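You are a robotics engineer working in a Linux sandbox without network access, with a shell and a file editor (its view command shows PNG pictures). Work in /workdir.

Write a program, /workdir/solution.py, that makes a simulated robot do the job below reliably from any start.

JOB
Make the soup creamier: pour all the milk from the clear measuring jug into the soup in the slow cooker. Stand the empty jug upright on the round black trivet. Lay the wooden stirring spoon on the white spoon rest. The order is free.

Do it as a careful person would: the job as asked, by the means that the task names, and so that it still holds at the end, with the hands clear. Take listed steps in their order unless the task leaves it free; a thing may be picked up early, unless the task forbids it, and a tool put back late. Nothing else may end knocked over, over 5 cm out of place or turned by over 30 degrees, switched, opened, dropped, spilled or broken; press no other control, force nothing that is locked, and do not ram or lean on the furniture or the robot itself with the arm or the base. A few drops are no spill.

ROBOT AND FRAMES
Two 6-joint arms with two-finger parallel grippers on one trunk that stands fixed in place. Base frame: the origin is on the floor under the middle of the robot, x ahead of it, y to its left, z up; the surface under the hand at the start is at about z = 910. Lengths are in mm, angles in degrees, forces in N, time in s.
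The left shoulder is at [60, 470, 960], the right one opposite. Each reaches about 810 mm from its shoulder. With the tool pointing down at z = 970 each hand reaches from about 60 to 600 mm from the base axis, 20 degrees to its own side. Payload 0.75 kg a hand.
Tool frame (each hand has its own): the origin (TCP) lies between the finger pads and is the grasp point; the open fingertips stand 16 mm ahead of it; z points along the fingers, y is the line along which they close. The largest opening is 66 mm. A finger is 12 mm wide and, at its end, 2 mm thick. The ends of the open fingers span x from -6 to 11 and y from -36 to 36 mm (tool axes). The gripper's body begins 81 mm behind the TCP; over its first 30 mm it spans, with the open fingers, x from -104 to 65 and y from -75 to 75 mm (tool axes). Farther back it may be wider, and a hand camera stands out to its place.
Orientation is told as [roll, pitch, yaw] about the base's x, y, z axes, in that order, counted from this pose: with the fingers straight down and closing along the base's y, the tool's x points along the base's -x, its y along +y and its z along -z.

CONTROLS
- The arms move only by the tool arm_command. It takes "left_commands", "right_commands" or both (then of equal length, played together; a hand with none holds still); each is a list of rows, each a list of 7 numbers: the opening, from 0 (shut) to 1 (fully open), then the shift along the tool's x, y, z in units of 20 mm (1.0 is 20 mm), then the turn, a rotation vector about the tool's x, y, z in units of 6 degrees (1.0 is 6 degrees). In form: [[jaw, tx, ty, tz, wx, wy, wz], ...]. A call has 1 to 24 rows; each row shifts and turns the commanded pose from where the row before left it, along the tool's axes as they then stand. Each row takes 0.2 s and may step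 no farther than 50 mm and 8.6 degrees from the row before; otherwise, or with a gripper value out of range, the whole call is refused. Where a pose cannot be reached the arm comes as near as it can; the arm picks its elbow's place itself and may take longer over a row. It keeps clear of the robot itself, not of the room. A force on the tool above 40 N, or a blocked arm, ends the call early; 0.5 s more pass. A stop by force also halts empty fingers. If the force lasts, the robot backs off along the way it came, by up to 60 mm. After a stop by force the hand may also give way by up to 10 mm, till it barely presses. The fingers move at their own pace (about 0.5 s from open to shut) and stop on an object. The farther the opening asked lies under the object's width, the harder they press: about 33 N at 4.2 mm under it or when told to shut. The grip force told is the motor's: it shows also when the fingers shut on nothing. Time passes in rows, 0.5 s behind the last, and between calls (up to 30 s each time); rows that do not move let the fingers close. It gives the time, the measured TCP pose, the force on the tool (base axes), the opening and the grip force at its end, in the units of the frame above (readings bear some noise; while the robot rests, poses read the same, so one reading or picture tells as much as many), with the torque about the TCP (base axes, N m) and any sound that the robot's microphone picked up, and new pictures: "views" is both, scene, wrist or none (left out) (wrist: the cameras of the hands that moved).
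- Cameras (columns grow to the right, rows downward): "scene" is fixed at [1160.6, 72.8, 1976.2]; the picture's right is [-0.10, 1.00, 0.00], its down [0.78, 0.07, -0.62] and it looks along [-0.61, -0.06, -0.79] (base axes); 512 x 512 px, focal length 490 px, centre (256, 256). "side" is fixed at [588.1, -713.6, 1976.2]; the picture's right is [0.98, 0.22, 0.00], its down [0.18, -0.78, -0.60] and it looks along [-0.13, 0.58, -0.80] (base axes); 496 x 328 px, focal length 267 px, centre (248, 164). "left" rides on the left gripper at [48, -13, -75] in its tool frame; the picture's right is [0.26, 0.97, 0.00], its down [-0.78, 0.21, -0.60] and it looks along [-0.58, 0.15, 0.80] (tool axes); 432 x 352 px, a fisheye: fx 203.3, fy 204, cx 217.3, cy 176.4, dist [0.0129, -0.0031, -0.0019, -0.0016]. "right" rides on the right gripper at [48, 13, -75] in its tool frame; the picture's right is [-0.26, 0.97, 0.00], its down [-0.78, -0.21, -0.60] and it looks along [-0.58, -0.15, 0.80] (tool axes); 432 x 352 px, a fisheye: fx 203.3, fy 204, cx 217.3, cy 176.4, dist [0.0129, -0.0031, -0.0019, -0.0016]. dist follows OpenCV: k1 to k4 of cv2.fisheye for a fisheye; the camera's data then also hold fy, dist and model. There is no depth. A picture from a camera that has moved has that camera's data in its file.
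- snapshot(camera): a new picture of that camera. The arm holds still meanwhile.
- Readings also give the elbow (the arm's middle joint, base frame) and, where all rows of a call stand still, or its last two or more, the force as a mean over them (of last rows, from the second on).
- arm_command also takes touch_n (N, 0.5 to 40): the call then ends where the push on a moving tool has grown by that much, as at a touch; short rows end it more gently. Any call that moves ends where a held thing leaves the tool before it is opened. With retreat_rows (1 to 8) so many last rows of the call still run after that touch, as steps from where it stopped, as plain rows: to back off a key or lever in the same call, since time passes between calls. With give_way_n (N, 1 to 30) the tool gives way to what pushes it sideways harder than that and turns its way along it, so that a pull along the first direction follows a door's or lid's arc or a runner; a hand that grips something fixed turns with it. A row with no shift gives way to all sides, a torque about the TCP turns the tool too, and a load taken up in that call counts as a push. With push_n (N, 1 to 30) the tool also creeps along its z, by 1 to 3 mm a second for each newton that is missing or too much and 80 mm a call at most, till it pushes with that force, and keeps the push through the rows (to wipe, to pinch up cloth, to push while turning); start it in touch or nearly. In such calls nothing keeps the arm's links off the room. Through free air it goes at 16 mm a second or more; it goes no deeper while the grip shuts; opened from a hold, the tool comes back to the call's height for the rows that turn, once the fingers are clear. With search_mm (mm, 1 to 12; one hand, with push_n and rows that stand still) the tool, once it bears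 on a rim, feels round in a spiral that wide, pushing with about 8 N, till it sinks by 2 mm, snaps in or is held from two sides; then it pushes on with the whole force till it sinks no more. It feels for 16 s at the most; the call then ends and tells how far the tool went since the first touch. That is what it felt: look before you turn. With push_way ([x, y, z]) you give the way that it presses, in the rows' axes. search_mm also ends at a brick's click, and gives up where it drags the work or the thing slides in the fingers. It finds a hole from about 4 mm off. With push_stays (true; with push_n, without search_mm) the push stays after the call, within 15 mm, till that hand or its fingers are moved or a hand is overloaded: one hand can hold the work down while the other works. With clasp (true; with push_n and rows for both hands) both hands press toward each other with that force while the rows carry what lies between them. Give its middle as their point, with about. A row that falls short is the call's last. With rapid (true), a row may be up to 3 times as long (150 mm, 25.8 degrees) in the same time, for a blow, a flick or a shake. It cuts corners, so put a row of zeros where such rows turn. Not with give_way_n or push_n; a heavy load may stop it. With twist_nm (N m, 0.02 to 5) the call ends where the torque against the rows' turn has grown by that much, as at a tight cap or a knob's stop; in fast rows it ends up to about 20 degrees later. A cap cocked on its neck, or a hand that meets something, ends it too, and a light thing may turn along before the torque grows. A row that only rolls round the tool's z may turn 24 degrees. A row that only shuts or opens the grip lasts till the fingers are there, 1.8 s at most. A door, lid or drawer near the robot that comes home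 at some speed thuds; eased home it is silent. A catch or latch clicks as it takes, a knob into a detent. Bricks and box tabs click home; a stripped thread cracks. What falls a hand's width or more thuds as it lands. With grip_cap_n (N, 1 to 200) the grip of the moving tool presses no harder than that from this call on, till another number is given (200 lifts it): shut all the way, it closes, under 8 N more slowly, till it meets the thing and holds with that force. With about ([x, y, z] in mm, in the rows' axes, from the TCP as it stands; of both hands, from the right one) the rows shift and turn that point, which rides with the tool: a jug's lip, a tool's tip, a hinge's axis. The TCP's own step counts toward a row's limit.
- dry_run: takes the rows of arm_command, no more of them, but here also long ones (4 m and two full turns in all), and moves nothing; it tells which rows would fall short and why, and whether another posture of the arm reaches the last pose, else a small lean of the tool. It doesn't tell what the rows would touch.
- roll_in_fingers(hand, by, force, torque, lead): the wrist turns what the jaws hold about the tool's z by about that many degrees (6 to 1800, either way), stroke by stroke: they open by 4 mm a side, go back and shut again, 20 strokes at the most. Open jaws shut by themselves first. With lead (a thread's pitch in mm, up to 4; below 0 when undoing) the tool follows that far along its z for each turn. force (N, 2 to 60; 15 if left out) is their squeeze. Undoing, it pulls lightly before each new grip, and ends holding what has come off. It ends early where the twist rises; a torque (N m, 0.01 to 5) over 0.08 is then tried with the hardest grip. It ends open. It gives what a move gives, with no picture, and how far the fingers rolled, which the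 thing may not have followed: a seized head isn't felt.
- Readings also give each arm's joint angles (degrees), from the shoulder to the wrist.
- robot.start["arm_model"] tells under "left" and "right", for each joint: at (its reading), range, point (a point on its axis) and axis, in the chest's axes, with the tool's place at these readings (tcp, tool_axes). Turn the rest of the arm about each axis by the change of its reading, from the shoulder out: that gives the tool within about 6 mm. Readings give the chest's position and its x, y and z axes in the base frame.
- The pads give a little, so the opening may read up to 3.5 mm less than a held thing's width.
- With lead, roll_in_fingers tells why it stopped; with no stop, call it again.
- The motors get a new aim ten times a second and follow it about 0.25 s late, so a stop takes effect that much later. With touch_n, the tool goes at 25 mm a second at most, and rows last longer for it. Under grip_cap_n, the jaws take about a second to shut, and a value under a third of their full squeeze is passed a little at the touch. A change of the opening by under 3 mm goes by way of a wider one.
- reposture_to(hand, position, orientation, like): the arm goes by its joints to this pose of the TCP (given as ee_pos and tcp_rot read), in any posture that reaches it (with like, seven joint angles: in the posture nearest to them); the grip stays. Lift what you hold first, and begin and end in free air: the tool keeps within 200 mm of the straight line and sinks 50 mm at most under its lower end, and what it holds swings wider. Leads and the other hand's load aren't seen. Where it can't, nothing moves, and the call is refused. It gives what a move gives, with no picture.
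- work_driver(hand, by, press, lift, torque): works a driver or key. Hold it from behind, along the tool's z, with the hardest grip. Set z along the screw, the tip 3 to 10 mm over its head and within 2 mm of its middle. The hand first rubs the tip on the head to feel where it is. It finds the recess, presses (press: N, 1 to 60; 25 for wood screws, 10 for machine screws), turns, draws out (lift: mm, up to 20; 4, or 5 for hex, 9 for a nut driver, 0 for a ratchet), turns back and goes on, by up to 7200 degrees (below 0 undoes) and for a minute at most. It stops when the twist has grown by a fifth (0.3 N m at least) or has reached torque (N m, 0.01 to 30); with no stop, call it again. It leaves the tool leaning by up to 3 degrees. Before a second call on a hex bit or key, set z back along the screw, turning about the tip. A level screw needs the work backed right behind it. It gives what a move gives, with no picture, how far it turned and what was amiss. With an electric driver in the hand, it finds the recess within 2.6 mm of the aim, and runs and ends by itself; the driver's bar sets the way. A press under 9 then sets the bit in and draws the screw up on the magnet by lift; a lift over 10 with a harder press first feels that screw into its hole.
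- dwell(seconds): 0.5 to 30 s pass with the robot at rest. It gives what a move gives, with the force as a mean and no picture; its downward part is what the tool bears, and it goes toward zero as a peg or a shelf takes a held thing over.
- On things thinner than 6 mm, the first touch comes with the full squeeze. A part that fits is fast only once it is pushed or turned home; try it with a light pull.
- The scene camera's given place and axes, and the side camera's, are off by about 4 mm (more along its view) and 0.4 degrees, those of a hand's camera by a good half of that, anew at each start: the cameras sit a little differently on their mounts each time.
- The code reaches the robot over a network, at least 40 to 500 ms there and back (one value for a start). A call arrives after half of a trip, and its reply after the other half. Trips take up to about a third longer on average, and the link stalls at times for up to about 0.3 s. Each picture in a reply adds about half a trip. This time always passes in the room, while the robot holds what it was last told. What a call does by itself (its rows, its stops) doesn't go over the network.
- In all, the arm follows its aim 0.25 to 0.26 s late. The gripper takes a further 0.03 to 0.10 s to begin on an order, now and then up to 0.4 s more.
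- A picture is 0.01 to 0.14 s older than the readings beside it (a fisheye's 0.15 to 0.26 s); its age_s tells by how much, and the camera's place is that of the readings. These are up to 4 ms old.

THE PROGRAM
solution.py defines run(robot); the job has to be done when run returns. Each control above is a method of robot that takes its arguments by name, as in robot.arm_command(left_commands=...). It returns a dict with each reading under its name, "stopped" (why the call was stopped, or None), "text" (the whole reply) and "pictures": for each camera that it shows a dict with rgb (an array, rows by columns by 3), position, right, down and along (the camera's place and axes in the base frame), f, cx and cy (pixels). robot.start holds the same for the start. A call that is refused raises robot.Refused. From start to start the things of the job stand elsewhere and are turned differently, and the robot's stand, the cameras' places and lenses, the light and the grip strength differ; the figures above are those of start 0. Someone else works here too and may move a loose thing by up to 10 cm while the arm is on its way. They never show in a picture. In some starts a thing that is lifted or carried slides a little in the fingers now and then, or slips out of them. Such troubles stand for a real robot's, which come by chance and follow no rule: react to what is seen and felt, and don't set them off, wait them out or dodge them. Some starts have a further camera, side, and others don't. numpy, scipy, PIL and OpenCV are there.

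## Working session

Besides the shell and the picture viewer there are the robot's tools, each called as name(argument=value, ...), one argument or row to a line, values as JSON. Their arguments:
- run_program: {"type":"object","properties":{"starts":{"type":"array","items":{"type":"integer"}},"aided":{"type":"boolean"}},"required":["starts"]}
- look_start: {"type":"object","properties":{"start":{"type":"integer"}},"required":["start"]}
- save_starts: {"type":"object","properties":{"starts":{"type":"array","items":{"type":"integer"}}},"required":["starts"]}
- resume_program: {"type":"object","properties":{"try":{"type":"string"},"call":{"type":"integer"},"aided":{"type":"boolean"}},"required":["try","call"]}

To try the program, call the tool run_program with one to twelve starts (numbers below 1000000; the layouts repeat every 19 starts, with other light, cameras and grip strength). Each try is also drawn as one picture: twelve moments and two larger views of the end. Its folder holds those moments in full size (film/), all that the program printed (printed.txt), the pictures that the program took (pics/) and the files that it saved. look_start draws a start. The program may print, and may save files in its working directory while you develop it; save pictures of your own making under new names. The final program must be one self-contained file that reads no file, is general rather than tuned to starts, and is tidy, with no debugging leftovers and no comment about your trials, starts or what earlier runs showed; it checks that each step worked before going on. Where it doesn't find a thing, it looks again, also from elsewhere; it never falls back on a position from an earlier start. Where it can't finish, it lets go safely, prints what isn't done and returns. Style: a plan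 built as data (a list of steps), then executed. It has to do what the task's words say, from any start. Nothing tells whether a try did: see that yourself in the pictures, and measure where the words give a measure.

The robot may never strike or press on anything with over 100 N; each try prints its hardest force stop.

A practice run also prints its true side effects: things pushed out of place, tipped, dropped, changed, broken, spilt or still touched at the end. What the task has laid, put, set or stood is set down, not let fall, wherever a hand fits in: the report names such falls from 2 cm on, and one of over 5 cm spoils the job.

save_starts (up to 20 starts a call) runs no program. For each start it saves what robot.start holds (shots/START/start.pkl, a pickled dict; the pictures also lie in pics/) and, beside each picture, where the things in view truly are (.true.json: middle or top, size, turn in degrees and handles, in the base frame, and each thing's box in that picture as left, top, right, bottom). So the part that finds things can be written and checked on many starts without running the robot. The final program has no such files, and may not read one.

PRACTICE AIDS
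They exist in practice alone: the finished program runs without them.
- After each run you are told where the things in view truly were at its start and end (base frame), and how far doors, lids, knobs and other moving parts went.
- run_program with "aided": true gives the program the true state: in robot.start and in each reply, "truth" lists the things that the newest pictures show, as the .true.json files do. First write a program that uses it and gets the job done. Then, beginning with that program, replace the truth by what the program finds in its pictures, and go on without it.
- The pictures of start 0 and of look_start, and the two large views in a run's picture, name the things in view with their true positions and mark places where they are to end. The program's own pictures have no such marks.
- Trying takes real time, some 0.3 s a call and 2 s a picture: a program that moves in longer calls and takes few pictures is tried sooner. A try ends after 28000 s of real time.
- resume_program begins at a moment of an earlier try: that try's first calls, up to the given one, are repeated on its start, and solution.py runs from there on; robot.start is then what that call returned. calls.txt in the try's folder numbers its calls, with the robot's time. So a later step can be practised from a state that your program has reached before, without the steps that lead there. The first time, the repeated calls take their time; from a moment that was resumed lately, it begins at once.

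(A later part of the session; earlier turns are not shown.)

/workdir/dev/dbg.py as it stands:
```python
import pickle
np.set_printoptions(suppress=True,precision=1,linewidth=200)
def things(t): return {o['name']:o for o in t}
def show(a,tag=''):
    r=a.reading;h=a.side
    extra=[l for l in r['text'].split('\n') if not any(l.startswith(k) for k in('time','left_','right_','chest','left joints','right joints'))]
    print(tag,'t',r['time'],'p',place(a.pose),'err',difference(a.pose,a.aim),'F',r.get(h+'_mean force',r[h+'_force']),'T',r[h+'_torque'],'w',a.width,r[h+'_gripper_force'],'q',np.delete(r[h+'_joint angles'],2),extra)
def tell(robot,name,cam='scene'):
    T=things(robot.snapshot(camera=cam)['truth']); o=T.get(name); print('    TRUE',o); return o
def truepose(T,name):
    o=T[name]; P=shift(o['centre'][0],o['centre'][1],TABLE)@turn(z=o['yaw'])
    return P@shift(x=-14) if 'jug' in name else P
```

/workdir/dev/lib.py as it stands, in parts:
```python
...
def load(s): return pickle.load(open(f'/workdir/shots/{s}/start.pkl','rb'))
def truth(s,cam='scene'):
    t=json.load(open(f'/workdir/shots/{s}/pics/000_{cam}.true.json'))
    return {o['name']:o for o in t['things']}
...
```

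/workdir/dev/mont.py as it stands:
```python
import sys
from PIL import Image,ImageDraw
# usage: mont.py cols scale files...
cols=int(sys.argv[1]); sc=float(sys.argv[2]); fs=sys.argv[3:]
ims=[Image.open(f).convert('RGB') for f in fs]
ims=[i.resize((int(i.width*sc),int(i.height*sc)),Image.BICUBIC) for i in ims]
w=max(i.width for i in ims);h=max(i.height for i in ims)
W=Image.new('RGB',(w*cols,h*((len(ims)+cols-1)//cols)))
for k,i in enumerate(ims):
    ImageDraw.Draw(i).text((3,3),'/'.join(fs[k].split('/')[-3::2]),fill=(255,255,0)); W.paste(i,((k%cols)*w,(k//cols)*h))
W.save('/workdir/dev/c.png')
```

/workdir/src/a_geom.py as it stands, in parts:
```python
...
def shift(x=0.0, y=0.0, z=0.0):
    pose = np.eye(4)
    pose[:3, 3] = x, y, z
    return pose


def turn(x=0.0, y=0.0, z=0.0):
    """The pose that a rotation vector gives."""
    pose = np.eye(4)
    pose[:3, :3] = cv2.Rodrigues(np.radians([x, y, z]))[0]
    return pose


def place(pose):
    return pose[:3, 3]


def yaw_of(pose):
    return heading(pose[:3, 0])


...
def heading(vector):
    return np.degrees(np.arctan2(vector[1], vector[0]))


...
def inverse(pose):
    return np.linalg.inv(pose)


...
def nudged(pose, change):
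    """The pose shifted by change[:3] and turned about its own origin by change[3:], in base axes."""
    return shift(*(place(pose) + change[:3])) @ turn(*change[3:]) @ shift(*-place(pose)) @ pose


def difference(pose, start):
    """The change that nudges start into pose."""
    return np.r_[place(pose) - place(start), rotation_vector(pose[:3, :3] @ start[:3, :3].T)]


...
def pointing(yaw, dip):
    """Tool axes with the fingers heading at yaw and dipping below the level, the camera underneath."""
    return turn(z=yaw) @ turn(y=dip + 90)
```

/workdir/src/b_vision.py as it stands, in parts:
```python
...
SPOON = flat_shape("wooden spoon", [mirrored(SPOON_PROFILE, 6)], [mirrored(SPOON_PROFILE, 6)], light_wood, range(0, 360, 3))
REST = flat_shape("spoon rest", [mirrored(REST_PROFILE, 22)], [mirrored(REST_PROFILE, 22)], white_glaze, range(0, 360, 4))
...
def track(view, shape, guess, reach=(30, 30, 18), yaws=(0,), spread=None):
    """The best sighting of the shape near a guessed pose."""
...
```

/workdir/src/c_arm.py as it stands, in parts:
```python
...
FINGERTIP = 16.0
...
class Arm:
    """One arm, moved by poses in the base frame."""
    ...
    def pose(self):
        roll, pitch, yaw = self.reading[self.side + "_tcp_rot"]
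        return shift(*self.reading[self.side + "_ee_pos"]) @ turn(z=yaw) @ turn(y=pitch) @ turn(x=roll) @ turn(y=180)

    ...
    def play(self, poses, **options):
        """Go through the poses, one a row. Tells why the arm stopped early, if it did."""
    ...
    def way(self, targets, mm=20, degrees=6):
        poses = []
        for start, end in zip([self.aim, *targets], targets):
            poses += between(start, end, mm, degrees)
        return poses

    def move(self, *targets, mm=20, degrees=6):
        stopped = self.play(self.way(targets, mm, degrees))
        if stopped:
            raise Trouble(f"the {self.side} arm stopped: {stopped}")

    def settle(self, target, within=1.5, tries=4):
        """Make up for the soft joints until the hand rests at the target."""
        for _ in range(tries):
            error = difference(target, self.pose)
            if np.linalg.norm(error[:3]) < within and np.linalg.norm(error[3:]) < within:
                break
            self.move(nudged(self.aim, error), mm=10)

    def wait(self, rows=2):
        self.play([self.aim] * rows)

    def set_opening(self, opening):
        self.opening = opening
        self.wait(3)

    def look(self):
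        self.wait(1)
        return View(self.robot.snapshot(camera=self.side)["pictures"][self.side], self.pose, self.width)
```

View /workdir/dev/c.png

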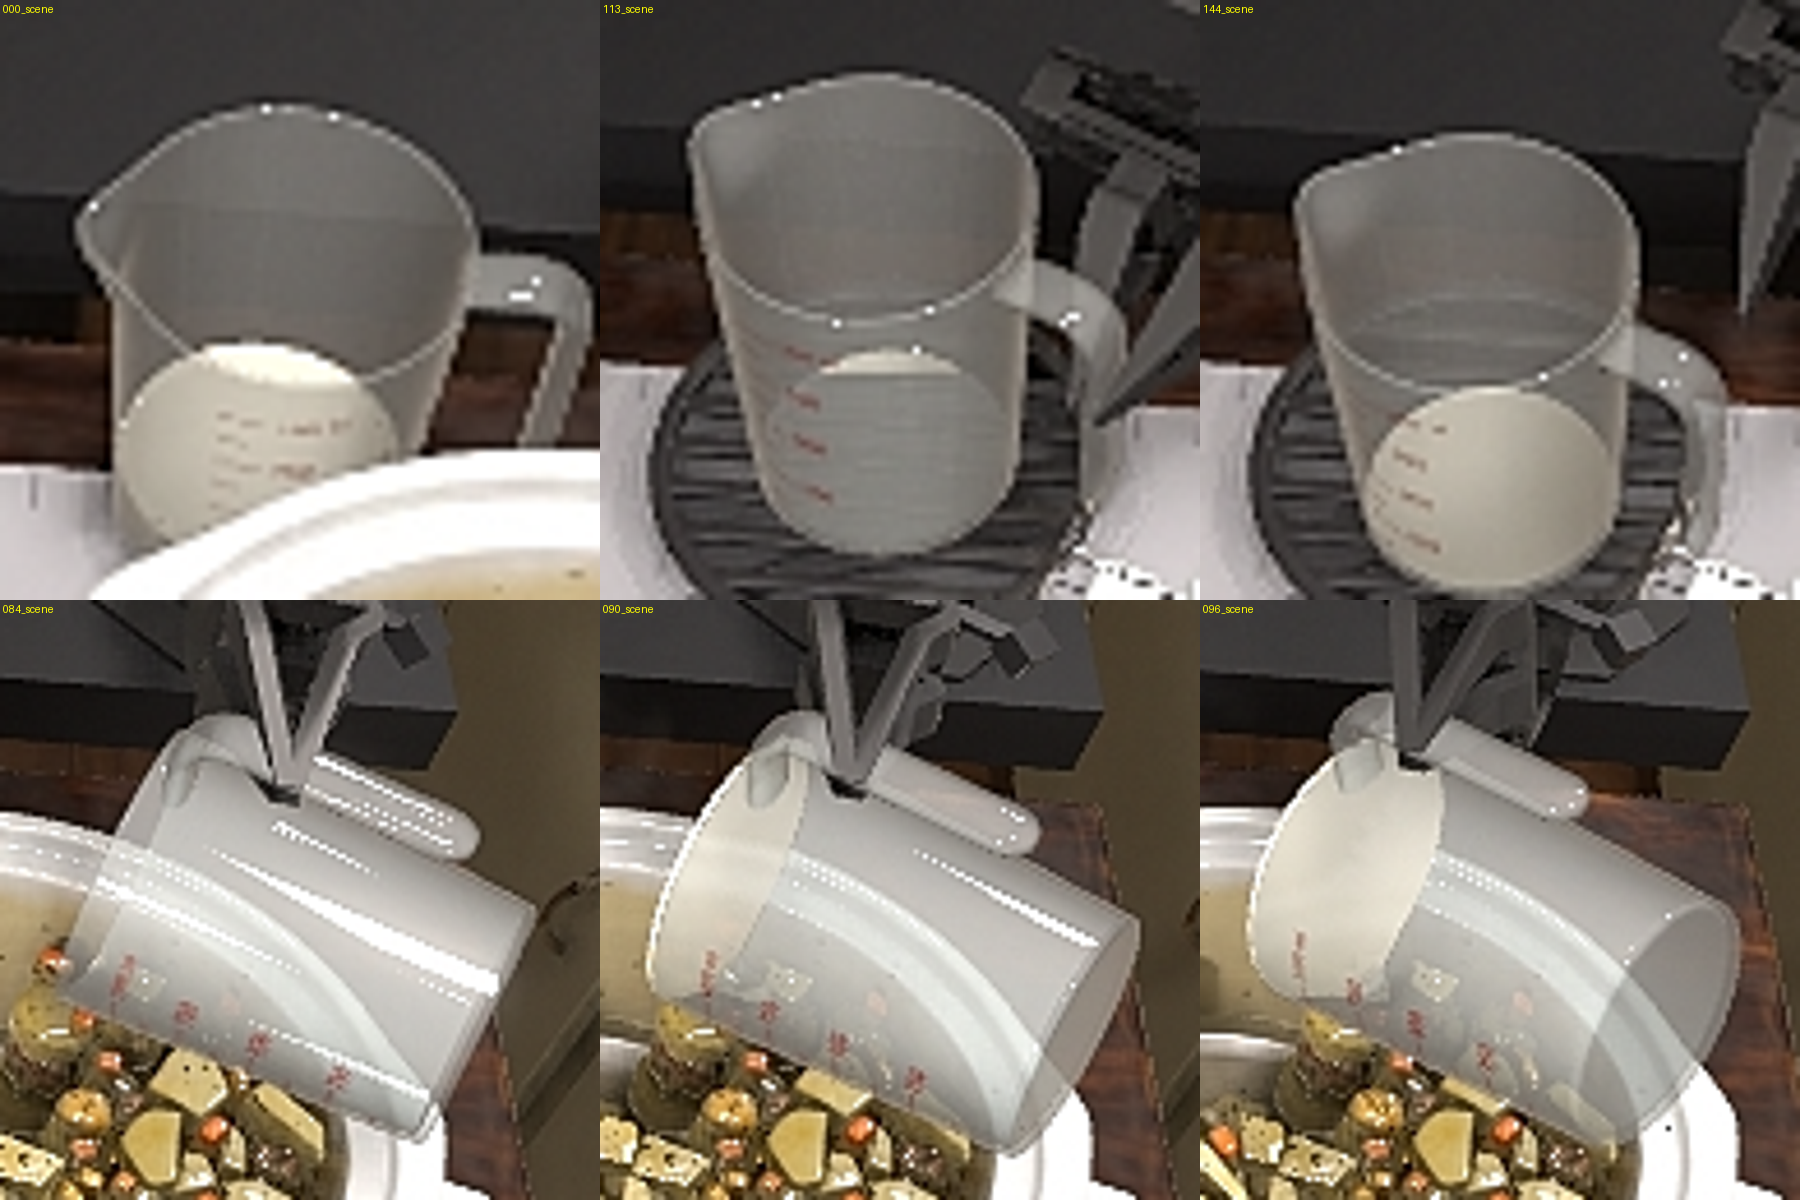

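```bash
cd /workdir; cat dev/kin.py; cat dev/base.py | head -60; python3 - <<'E'
import sys; sys.path.insert(0,'dev')
from lib import *
np.set_printoptions(suppress=True,precision=0,linewidth=200)
print(load(0)['arm_model']['left'])
for s in range(19):
    T={}
    for c in('scene','side','left','right'):
        try: T.update(truth(s,c))
        except Exception as e: pass
    f=lambda n:(np.array(T[n]['centre'][:2]),T[n]['yaw']) if n in T else None
    r=T['spoon rest']; a=np.radians(r['yaw']); end=np.array(r['centre'][:2])-210*np.array([np.cos(a),np.sin(a)])
    print(s,'crock',f('stoneware crock')[0],'jug',f('measuring jug'),'spoon',f('wooden spoon'),'rest',f('spoon rest'),'end-trivet',np.linalg.norm(end-np.array(T['stoneware crock']['centre'][:2])+(230,330)).round())
E
```

```text
from base import *
M=np.array([[0,0,1.],[0,1,0],[-1,0,0]])
UP,FO,HA=305.8,300.,199.7
def ik(h,p,R,near=None):
    S=np.array([60,470 if h=='left' else -470,960.]); w=p-HA*R[:,2]-S
    a=np.degrees(np.arctan2(w[1],w[0])); r=np.hypot(w[0],w[1]); d=np.linalg.norm(w)
    c=(UP**2+FO**2-d*d)/(2*UP*FO)
    if abs(c)>1: return None
    inner=np.degrees(np.arccos(c)); q3=191.31-inner
    el=np.degrees(np.arctan2(w[2],r)+np.arccos((UP**2+d*d-FO**2)/(2*UP*d))); q2=90-el-11.31
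    W=(RZ(a)@RY(q2+q3-90)).T@R@M.T
    q5=np.degrees(np.arccos(np.clip(W[0,0],-1,1))); q4=np.degrees(np.arctan2(W[1,0],-W[2,0])); q6=np.degrees(np.arctan2(W[0,1],W[0,2]))
    A=np.array([a,q2,q3,q4,q5,q6]); B=np.array([a,q2,q3,q4+180,-q5,q6+180])
    if near is None: return A
    for X in(A,B): X[[3,5]]=near[[3,5]]+(X[[3,5]]-near[[3,5]]+180)%360-180
    return A if abs(A-near).sum()<abs(B-near).sum() else B
def fk(h,q):
    S=np.array([60,470 if h=='left' else -470,960.])
    E=S+RZ(q[0])@RY(q[1]+11.31)@[0,0,UP]; F=RZ(q[0])@RY(q[1]+q[2]-90); W=E+F@[FO,0,0]
    R=F@RX(q[3])@RY(q[4])@RX(q[5])@M
    return W+HA*R[:,2],R
def canon(h,q):
    q=np.delete(np.array(q,float),2)
    return q*([-1,1,1,-1,1,-1] if h=='left' else 1)
import numpy as np, pickle, time
from scipy.spatial.transform import Rotation as Rot
DOWN=np.diag([-1.,1.,-1.])
def rot(axis,deg): return Rot.from_rotvec(np.radians(deg)*np.asarray(axis,float)/np.linalg.norm(axis)).as_matrix()
def RX(a): return rot([1,0,0],a)
def RY(a): return rot([0,1,0],a)
def RZ(a): return rot([0,0,1],a)
def frame(yaw,pitch,roll=0):
    "tool z heads at yaw, pitched down by pitch; roll 0: x down"
    return RZ(yaw)@RY(pitch-90)@DOWN@RZ(roll)
def rv(R): return np.degrees(Rot.from_matrix(R).as_rotvec())
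def pose_of(r,h): return np.array(r[h+'_ee_pos'],float), Rot.from_euler('xyz',r[h+'_tcp_rot'],degrees=True).as_matrix()@DOWN
class Arm:
    def __init__(s,robot,h):
        s.robot=robot; s.h=h; s.r=robot.start; s.p,s.R=pose_of(s.r,h); s.jaw=1.0; s.log=[]
    def meas(s): return pose_of(s.r,s.h)
    def rows(s,way,mm=25,deg=6):
        rows=[]; p,R=s.p,s.R
        for P,Q in way:
            P=np.array(P,float); w=rv(R.T@Q); n=int(max(1,np.ceil(np.linalg.norm(P-p)/mm),np.ceil(np.linalg.norm(w)/deg)))
            d=(P-p)/n
            for i in range(n):
                rows.append([s.jaw,*(R.T@d/20),*(w/n/6)]); R=R@Rot.from_rotvec(np.radians(w/n)).as_matrix()
            p=P
        return [[float(v) for v in r] for r in rows]
    def send(s,rows,**k):
        for i in range(0,len(rows),24):
            s.r=s.robot.arm_command(**{s.h+'_commands':rows[i:i+24]},**k)
            for r in rows[i:i+24]:
                s.p=s.p+s.R@np.array(r[1:4])*20; s.R=s.R@Rot.from_rotvec(np.radians(6*np.array(r[4:]))).as_matrix()
            if s.r['stopped']:
                print('STOPPED',s.r['stopped']); s.p,s.R=s.meas(); break
        return s.r
    def go(s,P,Q,mm=25,deg=6,**k): return s.send(s.rows([(P,Q)],mm,deg),**k)
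    def settle(s,P,Q,n=2):
        for i in range(n):
            p,R=s.meas(); s.go(s.p+(P-p),Q@R.T@s.R)
    def hold(s,n=3,**k): return s.send([[s.jaw,0,0,0,0,0,0]]*n,**k)
    def show(s,tag=''):
        p,R=s.meas(); r=s.r;h=s.h
        print(tag,'t',r['time'],'p',p,'err',np.round(p-s.p,1),'rerr',np.round(rv(R@s.R.T),1),'F',r[h+'_force'],'T',r[h+'_torque'],'w',r[h+'_gripper_width'],r[h+'_gripper_force'],'q',r[h+'_joint angles'])
LOG=[]
def snap(robot,tag,cams):
    out={'tag':tag,'pics':{},'truth':{}}
    for c in cams:
        try: r=robot.snapshot(camera=c)
        except robot.Refused: continue
        out['pics'].update(r['pictures']); out['truth'][c]=r.get('truth'); out['r']={k:v for k,v in r.items() if k not in('pictures','truth')}
    LOG.append(out); pickle.dump(LOG,open('log.pkl','wb')); return out
def things(t):
    if isinstance(t,dict): t=t['things']
    return {o['name']:o for o in t}
{'at': [-0.13, -19.27, 0.0, 90.75, 0.04, 108.85, -0.23], 'range': [[-175.0, 175.0], [-104.0, 70.0], [0.0, 0.0], [2.0, 178.0], [-175.0, 175.0], [-105.0, 126.0], [-175.0, 175.0]], 'point': [[60.0, 470.0, -48.0], [60.0, 470.0, 0.0], [60.0, 470.0, 0.0], [17.2, 469.9, 302.8], [206.9, 470.3, 366.4], [301.7, 470.6, 398.1], [301.1, 470.5, 293.4]], 'axis': [[0.0, 0.0, -1.0], [-0.0023, 1.0, 0.0], [0.0, 0.0, 0.0], [-0.0023, 1.0, 0.0], [-0.9482, -0.0022, -0.3176], [-0.0021, 1.0, -0.0006], [0.0058, 0.0006, 1.0]], 'slides': [False, False, False, False, False, False, False], 'tcp': [300.6, 470.4, 198.4], 'tool_axes': [[-1.0, 0.0011, 0.005], [0.0011, 1.0, -0.0006], [-0.005, -0.0006, -1.0]]}
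0 crock [650. 250.] jug (array([380., 165.]), 90.0) spoon (array([ 391., -369.]), 104.0) rest (array([ 526., -372.]), 87.0) end-trivet 511.0
1 crock [700. 300.] jug (array([430., 215.]), 90.0) spoon (array([ 449., -300.]), 90.0) rest (array([ 595., -327.]), -89.0) end-trivet 149.0
2 crock [650. 250.] jug (array([380., 165.]), 90.0) spoon (array([ 399., -350.]), 90.0) rest (array([ 508., -420.]), -98.0) end-trivet 177.0
3 crock [600. 300.] jug (array([330., 215.]), 90.0) spoon (array([ 349., -300.]), 90.0) rest (array([ 484., -317.]), -90.0) end-trivet 138.0
4 crock [650. 250.] jug (array([369., 124.]), -98.0) spoon (array([ 399., -350.]), 90.0) rest (array([ 507., -350.]), -94.0) end-trivet 118.0
5 crock [600. 200.] jug (array([337.,  74.]), -87.0) spoon (array([ 329., -405.]), 80.0) rest (array([ 488., -404.]), -95.0) end-trivet 151.0
6 crock [650. 200.] jug (array([380., 115.]), 90.0) spoon (array([ 399., -400.]), 90.0) rest (array([ 521., -486.]), -94.0) end-trivet 187.0
7 crock [650. 250.] jug (array([380., 165.]), 90.0) spoon (array([ 399., -350.]), 90.0) rest (array([ 522., -301.]), -77.0) end-trivet 57.0
8 crock [600. 200.] jug (array([348.,  94.]), -90.0) spoon (array([ 315., -404.]), 93.0) rest (array([ 473., -446.]), -78.0) end-trivet 126.0
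9 crock [650. 300.] jug (array([380., 215.]), 90.0) spoon (array([ 349., -322.]), -91.0) rest (array([ 517., -318.]), 81.0) end-trivet 500.0
10 crock [600. 300.] jug (array([336., 176.]), -95.0) spoon (array([ 349., -300.]), 90.0) rest (array([ 459., -333.]), 85.0) end-trivet 517.0
11 crock [650. 250.] jug (array([380., 165.]), 90.0) spoon (array([ 399., -350.]), 90.0) rest (array([ 519., -357.]), 93.0) end-trivet 499.0
12 crock [650. 250.] jug (array([380., 165.]), 90.0) spoon (array([ 399., -350.]), 90.0) rest (array([ 529., -323.]), -96.0) end-trivet 135.0
13 crock [600. 300.] jug (array([342., 181.]), -93.0) spoon (array([ 349., -300.]), 90.0) rest (array([ 468., -280.]), 90.0) end-trivet 470.0
14 crock [650. 300.] jug (array([379., 200.]), 77.0) spoon (array([ 379., -306.]), -87.0) rest (array([ 518., -280.]), 90.0) end-trivet 470.0
15 crock [650. 300.] jug (array([369., 184.]), -103.0) spoon (array([ 399., -300.]), 90.0) rest (array([ 527., -319.]), 101.0) end-trivet 517.0
16 crock [600. 300.] jug (array([330., 215.]), 90.0) spoon (array([ 313., -299.]), 87.0) rest (array([ 468., -280.]), 90.0) end-trivet 470.0
17 crock [650. 250.] jug (array([380., 165.]), 90.0) spoon (array([ 341., -368.]), -92.0) rest (array([ 520., -344.]), -78.0) end-trivet 81.0
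18 crock [600. 300.] jug (array([330., 215.]), 90.0) spoon (array([ 364., -313.]), -93.0) rest (array([ 468., -280.]), 90.0) end-trivet 470.0
```

```bash
cd /workdir; cat > dev/e4.py <<'E'
def run(robot):
    T=things(robot.start['truth']); R=Arm(robot,'right')
    S=truepose(T,'wooden spoon'); Q=truepose(T,'spoon rest')
    def tr(shape,guess,true,tag,**k):
        f=track(R.look(),shape,guess,**k); print('  track',tag,difference(f.pose,true),round(f.merit,2),round(f.shown,2),round(f.colour,2)); return f.pose
    R.move(shift(place(S)[0]+30,place(S)[1],1110)@pointing(0,90)); show(R,'A')
    s=tr(SPOON,S,S,'A'); tr(REST,Q,Q,'A rest')
    G=shift(22,0,FINGERTIP)@pointing(180,90)
    level=lambda P:shift(*place(P))@turn(z=yaw_of(P))
    R.move(shift(z=130)@level(s)@shift(x=50)@G); show(R,'B'); s=tr(SPOON,s,S,'B')
    R.opening=46
    P=shift(z=60)@level(s)@shift(x=20)@G; R.move(P); R.settle(P); show(R,'C'); s=tr(SPOON,s,S,'C',reach=(12,12,12))
    P=shift(z=30)@level(s)@G; R.move(nudged(R.aim,difference(P,R.pose)),mm=6); show(R,'D'); s=tr(SPOON,s,S,'D',reach=(9,9,9))
    print(R.play(R.way([shift(z=-55)@R.aim],mm=4),touch_n=4)); show(R,'touch'); R.wait(3); show(R,'touched'); tr(SPOON,s,S,'E',reach=(6,6,6))
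    R.set_opening(0); R.wait(2); show(R,'shut'); s=tr(SPOON,s,S,'F',reach=(6,6,6)); tell(robot,'wooden spoon')
    H=inverse(R.pose)@s
    R.move(shift(z=120)@R.aim,mm=8); show(R,'up'); s=tr(SPOON,R.pose@H,R.pose@H,'held',reach=(6,6,6)); tell(robot,'wooden spoon')
    P=Q@shift(x=-35)@G; y0,y1=heading(-R.aim[:3,0]),heading(-P[:3,0]); z=place(R.aim)[2]
    R.move(*[shift(place(P)[0]-100*f-(1-f)*(place(P)[0]-place(R.aim)[0]),f*place(P)[1]+(1-f)*place(R.aim)[1],z)@pointing(y0+(y1-y0)*f,90) for f in(.25,.5,.75,1)]); show(R,'beside'); tr(REST,Q,Q,'beside'); tell(robot,'wooden spoon'); tell(robot,'spoon rest')
    R.move(shift(z=60)@P); R.settle(shift(z=60)@P); show(R,'over'); R.look(); tell(robot,'wooden spoon')
    for i in range(14):
        R.move(shift(z=-5)@R.aim); show(R,'down'); o=things(R.reading['truth']).get('wooden spoon'); print('   ',o and (o['centre'],o['tilt'],o['foot_top_z']))
        if difference(R.pose,R.aim)[2]>10 and i>5: break
    R.move(shift(z=6)@R.aim); R.look()
    R.set_opening(30); show(R,'open'); R.look(); tell(robot,'wooden spoon')
    R.move(shift(z=60)@R.aim,mm=8); R.set_opening(66); R.move(shift(z=80)@R.aim); R.look(); 
    R.move(shift(place(Q)[0]-20,place(Q)[1],1110)@pointing(0,90)); R.look(); tell(robot,'wooden spoon'); tell(robot,'spoon rest')
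E
cat src/a_geom.py src/b_vision.py src/c_arm.py dev/dbg.py dev/e4.py > solution.py
```

```text
(no output)
```

run_program(
  starts=[0,7],
  aided=true,
)

```text
start 0: the program ran to its end; ended at 90 s after 72 calls; force stops 0; side effects: none; picture: runs/008_start0/film.png
truly, at the start (base frame, mm): measuring jug middle [380.0, 165.0, 983.0], turned 90.0 degrees; stoneware crock middle [650.0, 250.0, 1055.0], turned 76.0 degrees; trivet middle [420.0, -80.0, 920.0], turned 90.0 degrees; wooden spoon middle [391.0, -369.0, 917.0], turned 104.0 degrees; spoon rest middle [526.0, -372.0, 925.0], turned 87.0 degrees; pepper shaker middle [360.0, -580.0, 954.0], turned 130.0 degrees; carrot piece middle [590.0, 351.0, 1094.0], turned 76.0 degrees; potato chunk middle [583.0, 311.0, 1093.0], turned 76.0 degrees; potato chunk middle [593.0, 349.0, 1072.0], turned 76.0 degrees; potato chunk middle [592.0, 311.0, 1072.0], turned 76.0 degrees; carrot piece middle [574.0, 273.0, 1093.0], turned 76.0 degrees; beef crumble middle [600.0, 313.0, 1094.0], turned 76.0 degrees; potato chunk middle [591.0, 311.0, 1040.0], turned 76.0 degrees; melting cheese piece middle [626.0, 348.0, 1097.0], turned 76.0 degrees; potato chunk middle [589.0, 275.0, 1072.0], turned 76.0 degrees; carrot piece middle [603.0, 285.0, 1094.0], turned 76.0 degrees
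truly, at the end (base frame, mm): measuring jug middle [380.0, 165.0, 983.0], turned 90.0 degrees; stoneware crock middle [650.0, 250.0, 1055.0], turned 76.0 degrees; trivet middle [420.0, -80.0, 920.0], turned 90.0 degrees; wooden spoon middle [518.0, -401.0, 932.0], turned 87.0 degrees; spoon rest middle [511.0, -371.0, 925.0], turned 91.0 degrees; cheese cube middle [670.0, -371.0, 925.0], turned 104.0 degrees; cheese cube middle [699.0, -351.0, 925.0], turned 72.0 degrees; cheese cube middle [697.0, -418.0, 925.0], turned 79.0 degrees; cheese cube middle [705.0, -385.0, 925.0], turned 81.0 degrees; cheese plate middle [705.0, -385.0, 921.0], turned 90.0 degrees; silicone pastry mat middle [597.0, -185.0, 911.0]; cheese cube middle [736.0, -367.0, 925.0], turned 73.0 degrees; cheese cube middle [737.0, -403.0, 925.0], turned 72.0 degrees; pepper shaker middle [360.0, -580.0, 954.0], turned 130.0 degrees; carrot piece middle [590.0, 351.0, 1094.0], turned 76.0 degrees; potato chunk middle [583.0, 311.0, 1093.0], turned 76.0 degrees
] F [10.1, 2.0, 4.9] T [-0.04, 0.4, 0.0] w 22.0 32.8 q [ 10.4  23.8  74.4   0.1  82.  103.3] []
    ([523.0, -401.0, 956.0], 4, [948.0, 964.0])
down t 60.0 p [ 523.8 -384.3  963.7] err [ 0.1 -0.3 -1.4  0.2  1.   0.2] F [8.2, 1.2, 4.3] T [-0.04, 0.38, 0.01] w 22.0 33.0 q [ 10.4  23.8  75.2   0.1  81.  103.3] []
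    ([524.0, -401.0, 952.0], 4, [944.0, 961.0])
down t 61.1 p [ 523.2 -384.4  958.9] err [-0.5 -0.4 -1.2  0.2  1.   0.2] F [8.4, 1.1, 5.5] T [-0.03, 0.41, -0.03] w 22.0 33.5 q [ 10.4  23.8  76.1   0.1  80.1 103.3] []
    ([523.0, -401.0, 948.0], 4, [939.0, 956.0])
down t 62.2 p [ 523.9 -384.4  956.2] err [ 0.2 -0.4  1.1  0.3  0.6  0.2] F [5.7, 2.0, 5.1] T [-0.04, 0.4, -0.03] w 22.0 33.3 q [ 10.4  23.8  76.6   0.1  79.2 103.3] []
    ([524.0, -401.0, 945.0], 3, [936.0, 953.0])
down t 63.3 p [ 524.  -384.2  953.7] err [ 0.3 -0.2  3.6  0.3  0.5  0.1] F [4.2, 0.6, 5.9] T [-0.06, 0.37, 0.01] w 22.0 33.4 q [ 10.4  23.8  77.1   0.1  78.6 103.3] []
    ([524.0, -401.0, 942.0], 3, [934.0, 951.0])
down t 64.4 p [ 524.  -384.6  950. ] err [ 0.3 -0.6  4.9  0.3  0.3  0.1] F [2.9, -0.1, 6.5] T [-0.04, 0.39, -0.02] w 22.0 33.1 q [ 10.4  23.9  77.8   0.1  77.7 103.3] []
    ([524.0, -401.0, 939.0], 3, [930.0, 947.0])
down t 65.4 p [ 523.4 -384.5  944.8] err [-0.3 -0.5  4.7  0.3  0.3  0.1] F [4.4, 1.6, 6.7] T [0.0, 0.39, -0.03] w 22.0 33.0 q [ 10.4  23.9  78.7   0.1  76.8 103.3] []
    ([523.0, -402.0, 933.0], 4, [919.0, 947.0])
down t 66.5 p [ 524.6 -385.1  943.3] err [ 0.9 -1.1  8.2  0.4 -0.1  0.1] F [9.7, 2.0, 14.3] T [-0.07, 0.39, -0.01] w 22.3 33.2 q [ 10.4  24.   79.    0.1  76.  103.3] []
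    ([524.0, -402.0, 931.0], 5, [917.0, 946.0])
down t 67.6 p [ 525.6 -384.7  941.3] err [ 1.9 -0.7 11.2  0.5 -0.6  0.1] F [11.2, 1.9, 19.0] T [-0.09, 0.4, 0.04] w 21.4 33.4 q [ 10.4  23.9  79.5   0.1  75.1 103.3] []
    ([525.0, -402.0, 931.0], 11, [913.0, 950.0])
open t 72.5 p [ 524.2 -384.1  941.3] err [ 0.5 -0.1  5.2  0.4 -0.3 -0. ] F [5.93, 0.69, 3.09] T [0.02, 0.37, -0.03] w 30.2 0.2 q [ 10.4  23.9  79.5   0.1  75.4 103.5] []
    TRUE {'name': 'wooden spoon', 'centre': [521.0, -402.0, 931.0], 'size': [329.0, 68.0, 12.0], 'yaw': 86.0, 'tilt': 5, 'foot_top_z': [917.0, 946.0]}
    TRUE {'name': 'wooden spoon', 'centre': [518.0, -401.0, 932.0], 'size': [329.0, 68.0, 12.0], 'yaw': 87.0, 'tilt': 4, 'foot_top_z': [916.0, 948.0]}
    TRUE {'name': 'spoon rest', 'centre': [511.0, -371.0, 925.0], 'size': [218.0, 95.0, 28.0], 'yaw': 91.0, 'tilt': 11, 'foot_top_z': [901.0, 948.0]}

start 7: the program ran to its end; ended at 94 s after 67 calls; force stops 0; side effects: none; picture: runs/008_start7/film.png
truly, at the start (base frame, mm): measuring jug middle [380.0, 165.0, 983.0], turned 90.0 degrees; stoneware crock middle [650.0, 250.0, 1055.0], turned 76.0 degrees; trivet middle [420.0, -80.0, 920.0], turned 90.0 degrees; wooden spoon middle [399.0, -350.0, 917.0], turned 90.0 degrees; spoon rest middle [522.0, -301.0, 925.0], turned -77.0 degrees; pepper shaker middle [360.0, -580.0, 954.0], turned 130.0 degrees; carrot piece middle [590.0, 351.0, 1094.0], turned 76.0 degrees; potato chunk middle [583.0, 311.0, 1093.0], turned 76.0 degrees; potato chunk middle [593.0, 349.0, 1072.0], turned 76.0 degrees; potato chunk middle [592.0, 311.0, 1072.0], turned 76.0 degrees; carrot piece middle [574.0, 273.0, 1093.0], turned 76.0 degrees; beef crumble middle [600.0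, 313.0, 1094.0], turned 76.0 degrees; potato chunk middle [591.0, 311.0, 1040.0], turned 76.0 degrees; melting cheese piece middle [626.0, 348.0, 1097.0], turned 76.0 degrees; potato chunk middle [589.0, 275.0, 1072.0], turned 76.0 degrees; slow cooker cord middle [348.0, 345.0, 822.0]
truly, at the end (base frame, mm): measuring jug middle [380.0, 165.0, 983.0], turned 90.0 degrees; stoneware crock middle [650.0, 250.0, 1055.0], turned 76.0 degrees; trivet middle [420.0, -80.0, 920.0], turned 90.0 degrees; wooden spoon middle [399.0, -350.0, 917.0], turned 90.0 degrees; spoon rest middle [521.0, -301.0, 925.0], turned -77.0 degrees; silicone pastry mat middle [597.0, -185.0, 911.0]; cheese cube middle [670.0, -371.0, 925.0], turned 104.0 degrees; cheese cube middle [699.0, -351.0, 925.0], turned 72.0 degrees; cheese cube middle [705.0, -385.0, 925.0], turned 81.0 degrees; cheese plate middle [705.0, -385.0, 921.0], turned 90.0 degrees; cheese cube middle [697.0, -418.0, 925.0], turned 79.0 degrees; cheese cube middle [736.0, -367.0, 925.0], turned 73.0 degrees; cheese cube middle [737.0, -403.0, 925.0], turned 72.0 degrees; carrot piece middle [590.0, 351.0, 1094.0], turned 76.0 degrees; potato chunk middle [583.0, 311.0, 1093.0], turned 76.0 degrees; potato chunk middle [593.0, 349.0, 1072.0], turned 76.0 degrees
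4 -0.5 -0.2] F [3.1, 0.8, 6.4] T [-0.06, 0.36, 0.0] w 0.0 25.3 q [ 21.5  28.8  64.8  -0.1  85.8 -81.4] []
    ([399.0, -350.0, 917.0], 3, [909.0, 925.0])
down t 62.8 p [ 523.8 -287.7  969.9] err [ 1.6 -0.4  8.9  0.4 -0.5 -0.2] F [2.3, 1.4, 5.7] T [-0.09, 0.38, 0.02] w 0.0 24.8 q [ 21.5  29.   65.6  -0.1  84.8 -81.4] []
    ([399.0, -350.0, 917.0], 3, [909.0, 925.0])
down t 63.9 p [ 523.3 -287.7  964.4] err [ 1.1 -0.4  8.4  0.3 -0.4 -0.2] F [1.6, 1.3, 5.0] T [-0.06, 0.38, 0.02] w 0.0 24.7 q [ 21.5  29.   66.6  -0.1  83.9 -81.4] []
    ([399.0, -350.0, 917.0], 3, [909.0, 925.0])
down t 65.0 p [ 523.6 -287.5  959.5] err [ 1.4 -0.2  8.5  0.3 -0.5 -0.2] F [1.7, 0.8, 5.4] T [-0.07, 0.39, 0.0] w 0.0 25.3 q [ 21.5  29.1  67.3  -0.1  83.  -81.4] []
    ([399.0, -350.0, 917.0], 3, [909.0, 925.0])
down t 66.1 p [ 523.9 -287.4  954.9] err [ 1.7 -0.1  8.9  0.3 -0.5 -0.2] F [2.7, 1.1, 5.7] T [-0.07, 0.36, -0.04] w 0.0 24.8 q [ 21.5  29.3  67.9  -0.1  82.2 -81.4] []
    ([399.0, -350.0, 917.0], 3, [909.0, 925.0])
down t 67.3 p [ 523.8 -287.6  949.9] err [ 1.6 -0.3  8.9  0.3 -0.5 -0.2] F [2.3, 2.1, 6.4] T [-0.06, 0.35, -0.03] w 0.0 25.0 q [ 21.5  29.4  68.7  -0.1  81.3 -81.4] []
    ([399.0, -350.0, 917.0], 3, [909.0, 925.0])
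down t 68.4 p [ 523.8 -287.7  945.1] err [ 1.6 -0.4  9.1  0.3 -0.5 -0.2] F [3.0, 1.8, 5.9] T [-0.1, 0.35, -0.04] w 0.0 25.0 q [ 21.5  29.6  69.4  -0.1  80.4 -81.4] []
    ([399.0, -350.0, 917.0], 3, [909.0, 925.0])
down t 69.5 p [ 523.8 -287.6  940.2] err [ 1.6 -0.3  9.2  0.3 -0.5 -0.2] F [2.7, 1.0, 5.9] T [-0.04, 0.37, -0.03] w 0.0 24.7 q [ 21.5  29.7  70.1  -0.1  79.6 -81.4] []
    ([399.0, -350.0, 917.0], 3, [909.0, 925.0])
down t 70.7 p [ 525.5 -287.6  938.8] err [ 3.3 -0.3 12.8  0.4 -1.  -0.2] F [12.4, 6.1, 14.3] T [-0.19, 0.38, -0.04] w 0.0 25.1 q [ 21.5  29.8  70.3  -0.2  78.8 -81.4] []
    ([399.0, -350.0, 917.0], 3, [909.0, 925.0])
open t 75.8 p [ 525.3 -287.7  940.7] err [ 3.1 -0.4  8.7  0.5 -1.1 -0.2] F [6.87, 2.98, 4.47] T [-0.15, 0.13, 0.0] w 29.7 0.1 q [ 21.5  29.6  70.2  -0.2  79.  -81.5] []
    TRUE {'name': 'wooden spoon', 'centre': [399.0, -350.0, 917.0], 'size': [329.0, 68.0, 12.0], 'yaw': 90.0, 'tilt': 3, 'foot_top_z': [909.0, 925.0]}
    TRUE {'name': 'wooden spoon', 'centre': [399.0, -350.0, 917.0], 'size': [329.0, 68.0, 12.0], 'yaw': 90.0, 'tilt': 3, 'foot_top_z': [909.0, 925.0]}
    TRUE {'name': 'spoon rest', 'centre': [521.0, -301.0, 925.0], 'size': [218.0, 95.0, 28.0], 'yaw': -77.0, 'tilt': 8, 'foot_top_z': [904.0, 946.0]}
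```

```bash
cd /workdir; for s in 0 7; do head -24 runs/008_start$s/printed.txt | cut -c1-230; echo; done; python3 dev/mont.py 4 1 runs/008_start0/pics/*_right.png
```

```text
A t 2.6 p [ 417.4 -371.8 1107.7] err [-3.6 -2.8 -2.3 -0.1  0.3  0.1] F [-13.7, -4.3, -7.5] T [-0.03, 0.41, 0.07] w 66.1 0.1 q [ 15.3   3.2  77.    0.  100.2  15.2] []
  track A [-3.7 -6.2  6.5  5.   3.6  1.1] 0.99 0.9 0.88
  track A rest [-10.9   9.8  -0.5   0.7  -0.4  -0.2] 0.86 0.73 0.96
B t 10.1 p [ 371.8 -305.1 1053.4] err [ 3.   0.5 -9.1 -0.9  1.3  0.3] F [14.6, 6.9, 6.3] T [-0.28, 0.28, 0.03] w 66.1 0.0 q [ 28.   -0.3  91.6  -0.1  90.2 102.7] []
  track B [-5.2 -3.9  6.8  3.2  3.4  0.4] 0.95 0.95 0.94
C t 16.8 p [ 375.  -331.6  992.3] err [-0.3 -1.9 -9.7 -0.7  1.6 -0.1] F [3.3, 0.0, -6.5] T [0.26, -0.33, 0.01] w 45.7 0.1 q [ 23.6  -1.4 104.8   0.2  76.6  99.2] []
  track C [-2.3 -8.   3.3  1.9  5.7  0.1] 0.95 0.85 0.92
D t 20.9 p [ 384.8 -352.8  971.4] err [ 1.2  1.1  2.7 -0.2 -0.5  0.1] F [0.4, 1.3, 6.6] T [-0.08, 0.43, -0.08] w 45.7 0.0 q [ 19.9  -1.4 108.9  -0.1  70.5  95.7] []
  track D [-1.9 -7.1  4.2  2.1  4.6 -0. ] 0.96 0.79 0.9
stopped in row 14 (right hand): the force on the tool changed by as much as was asked; the commanded pose now lies on the row's line, as far along as the tool got
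touch t 26.3 p [ 384.8 -352.9  928.1] err [0. 0. 0. 0. 0. 0.] F [-2.5, -1.8, -4.2] T [0.18, -0.38, -0.03] w 45.5 0.0 q [ 19.9   1.6 114.2  -0.1  62.1  95.7] ["stopped in row 14 (right hand): the force on the tool changed by as muc
touched t 27.7 p [ 383.8 -353.4  927.9] err [-1.  -0.5 -0.2 -0.1  0.3 -0. ] F [-4.7, -1.52, -2.48] T [0.23, -0.34, -0.01] w 46.0 0.1 q [ 19.9   1.6 114.1  -0.2  62.5  95.7] []
  track E [-0.3 -7.8  3.2  1.2  4.9 -0.1] 0.93 0.77 0.89
shut t 32.5 p [ 383.5 -353.7  928.3] err [-1.3 -0.8  0.2 -0.2  0.5 -0. ] F [-5.84, -2.33, 0.11] T [0.18, -0.36, -0.03] w 22.0 33.1 q [ 19.9   1.7 114.   -0.2  62.8  95.7] []
  track F [-2.5 -8.4  3.9  1.3  4.6 -0.1] 0.73 0.46 0.88
    TRUE {'name': 'wooden spoon', 'centre': [389.0, -370.0, 917.0], 'size': [329.0, 68.0, 12.0], 'yaw': 104.0, 'tilt': 2, 'foot_top_z': [910.0, 924.0]}
up t 38.8 p [ 385.3 -353.7 1037.2] err [  0.5  -0.8 -10.9  -0.9   2.2  -0.1] F [1.2, 0.9, -8.5] T [0.17, -0.37, -0.04] w 22.0 33.1 q [19.8 -2.3 97.1 -0.3 85.5 95.7] []
  track held [-0.6 -0.4 -0.8 -0.6  0.3  0.2] 0.69 0.46 0.84
    TRUE {'name': 'wooden spoon', 'centre': [391.0, -370.0, 1027.0], 'size': [329.0, 68.0, 12.0], 'yaw': 103.0, 'tilt': 4, 'foot_top_z': [1017.0, 1037.0]}
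beside t 42.9 p [ 421.8 -384.1 1049.7] err [-3.5  0.9  1.6 -0.1  0.5  0.7] F [-15.0, -2.7, -8.5] T [0.19, -0.38, 0.03] w 22.0 32.8 q [ 13.4   2.7  88.7   0.   89.  105.6] []
  track beside [-8.7 10.5 -3.9  1.5 -0.3  0.3] 0.86 0.55 0.95
    TRUE {'name': 'wooden spoon', 'centre': [422.0, -402.0, 1038.0], 'size': [329.0, 68.0, 12.0], 'yaw': 86.0, 'tilt': 4, 'foot_top_z': [1030.0, 1046.0]}
    TRUE {'name': 'spoon rest', 'centre': [526.0, -372.0, 925.0], 'size': [218.0, 95.0, 28.0], 'yaw': 87.0, 'tilt': 12, 'foot_top_z': [901.0, 949.0]}
over t 52.4 p [ 526.  -384.1  983.7] err [ 2.3 -0.1 -6.4  0.2  1.2  0.2] F [10.7, 1.2, 1.7] T [0.09, -0.38, 0.05] w 22.0 32.3 q [ 10.4  23.9  71.1   0.1  85.2 103.3] []

A t 2.8 p [ 425.6 -352.4 1109.8] err [-3.4 -2.4 -0.2 -0.2  0.4 -0.1] F [-13.5, -4.6, -7.5] T [-0.01, 0.41, 0.06] w 66.0 0.0 q [ 17.9   6.2  72.8   0.  101.5  17.9] []
  track A [-1.  -7.5  9.5  3.3 -1.2  0.3] 0.93 1.0 0.85
  track A rest [ 1.2 -5.7 -2.4  1.4 -2.9  2.3] 0.91 0.74 0.96
B t 10.9 p [ 400.1 -285.1 1058. ] err [ 2.5  0.4 -7.5 -0.9  1.   0.2] F [13.2, 5.7, 6.5] T [-0.13, 0.36, 0.01] w 66.0 0.0 q [ 28.7   6.2  82.6  -0.3  92.4 118.1] []
  track B [ 0.4 -3.2 12.7  2.4 -1.5 -0. ] 0.93 0.94 0.91
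C t 15.8 p [ 399.8 -311.2  998. ] err [ 1.7  0.6 -8.9 -1.   0.9  0.1] F [14.0, 6.5, 1.4] T [-0.14, 0.07, -0.03] w 46.0 0.1 q [ 25.2   4.   97.   -0.2  79.  115.2] []
  track C [ 0.3 -5.1 10.2  1.8 -1.4 -0.1] 0.96 0.84 0.91
D t 20.0 p [ 399.1 -332.3  967.5] err [ 1.   1.8 -7.5 -0.9  1.   0.3] F [14.3, 6.5, 2.2] T [-0.21, 0.29, 0.0] w 46.0 0.1 q [ 22.1   3.8 103.3   0.1  73.  112. ] []
  track D [ 0.6 -5.7 10.6  2.1 -2.7 -0.2] 0.96 0.77 0.89
stopped in row 7 (right hand): the force on the tool changed by as much as was asked; the commanded pose now lies on the row's line, as far along as the tool got
touch t 24.4 p [ 397.2 -334.   953.1] err [0. 0. 0. 0. 0. 0.] F [-6.2, -2.2, -4.5] T [0.07, -0.39, 0.03] w 46.0 0.0 q [ 22.    3.7 106.3   0.1  69.2 111.8] ["stopped in row 7 (right hand): the force on the tool changed by as much 
touched t 25.9 p [ 397.5 -333.9  953.4] err [ 0.3  0.1  0.3  0.  -0.  -0.1] F [-5.67, -1.59, -4.45] T [0.08, -0.35, 0.02] w 46.0 0.1 q [ 21.9   3.7 106.2   0.1  69.3 111.8] []
  track E [ 0.6 -5.3 11.   2.1 -3.4 -0.2] 0.96 0.77 0.88
shut t 30.8 p [ 397.6 -333.7  954.1] err [ 0.4  0.3  1.   0.2  0.  -0.1] F [-0.95, 0.54, -1.38] T [-0.04, -0.18, -0.02] w 0.0 25.0 q [ 21.9   3.7 106.1   0.3  69.3 111.7] []
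  track F [ 1.  -4.7 13.9  0.8 -2.9 -0.2] 0.35 0.22 0.87
    TRUE {'name': 'wooden spoon', 'centre': [399.0, -350.0, 917.0], 'size': [329.0, 68.0, 12.0], 'yaw': 90.0, 'tilt': 3, 'foot_top_z': [909.0, 925.0]}
up t 37.4 p [ 398.3 -333.8 1066.1] err [ 1.1  0.2 -7.  -0.2  1.1  0. ] F [0.5, 1.2, -6.9] T [0.06, -0.36, -0.01] w 0.0 25.0 q [ 21.8   1.2  87.4   0.3  91.7 111.7] []
  track held [ 3.2  7.1 -6.7 -1.2 -0.1  0.8] 0.21 0.23 0.53
    TRUE {'name': 'wooden spoon', 'centre': [399.0, -350.0, 917.0], 'size': [329.0, 68.0, 12.0], 'yaw': 90.0, 'tilt': 3, 'foot_top_z': [909.0, 925.0]}
beside t 49.0 p [ 418.  -292.2 1077.5] err [-1.1 -3.9  4.4  0.2 -0.3 -0.5] F [-11.2, -5.1, -5.0] T [-0.22, 0.19, -0.03] w 0.0 25.4 q [ 26.4   7.8  76.8   0.   95.  -76.1] []
  track beside [ 6.2 -6.4 -5.8  1.9 -5.5  1.7] 0.96 0.86 0.95
    TRUE {'name': 'wooden spoon', 'centre': [399.0, -350.0, 917.0], 'size': [329.0, 68.0, 12.0], 'yaw': 90.0, 'tilt': 3, 'foot_top_z': [909.0, 925.0]}
    TRUE {'name': 'spoon rest', 'centre': [522.0, -301.0, 925.0], 'size': [218.0, 95.0, 28.0], 'yaw': -77.0, 'tilt': 7, 'foot_top_z': [904.0, 945.0]}
over t 55.8 p [ 519.9 -288.9  986.1] err [-2.3 -1.6  5.1  0.2  0.1 -0.2] F [-17.6, -7.7, -2.6] T [-0.04, 0.43, 0.02] w 0.0 24.6 q [ 21.5  28.4  63.5   0.   88.3 -81.4] []
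```

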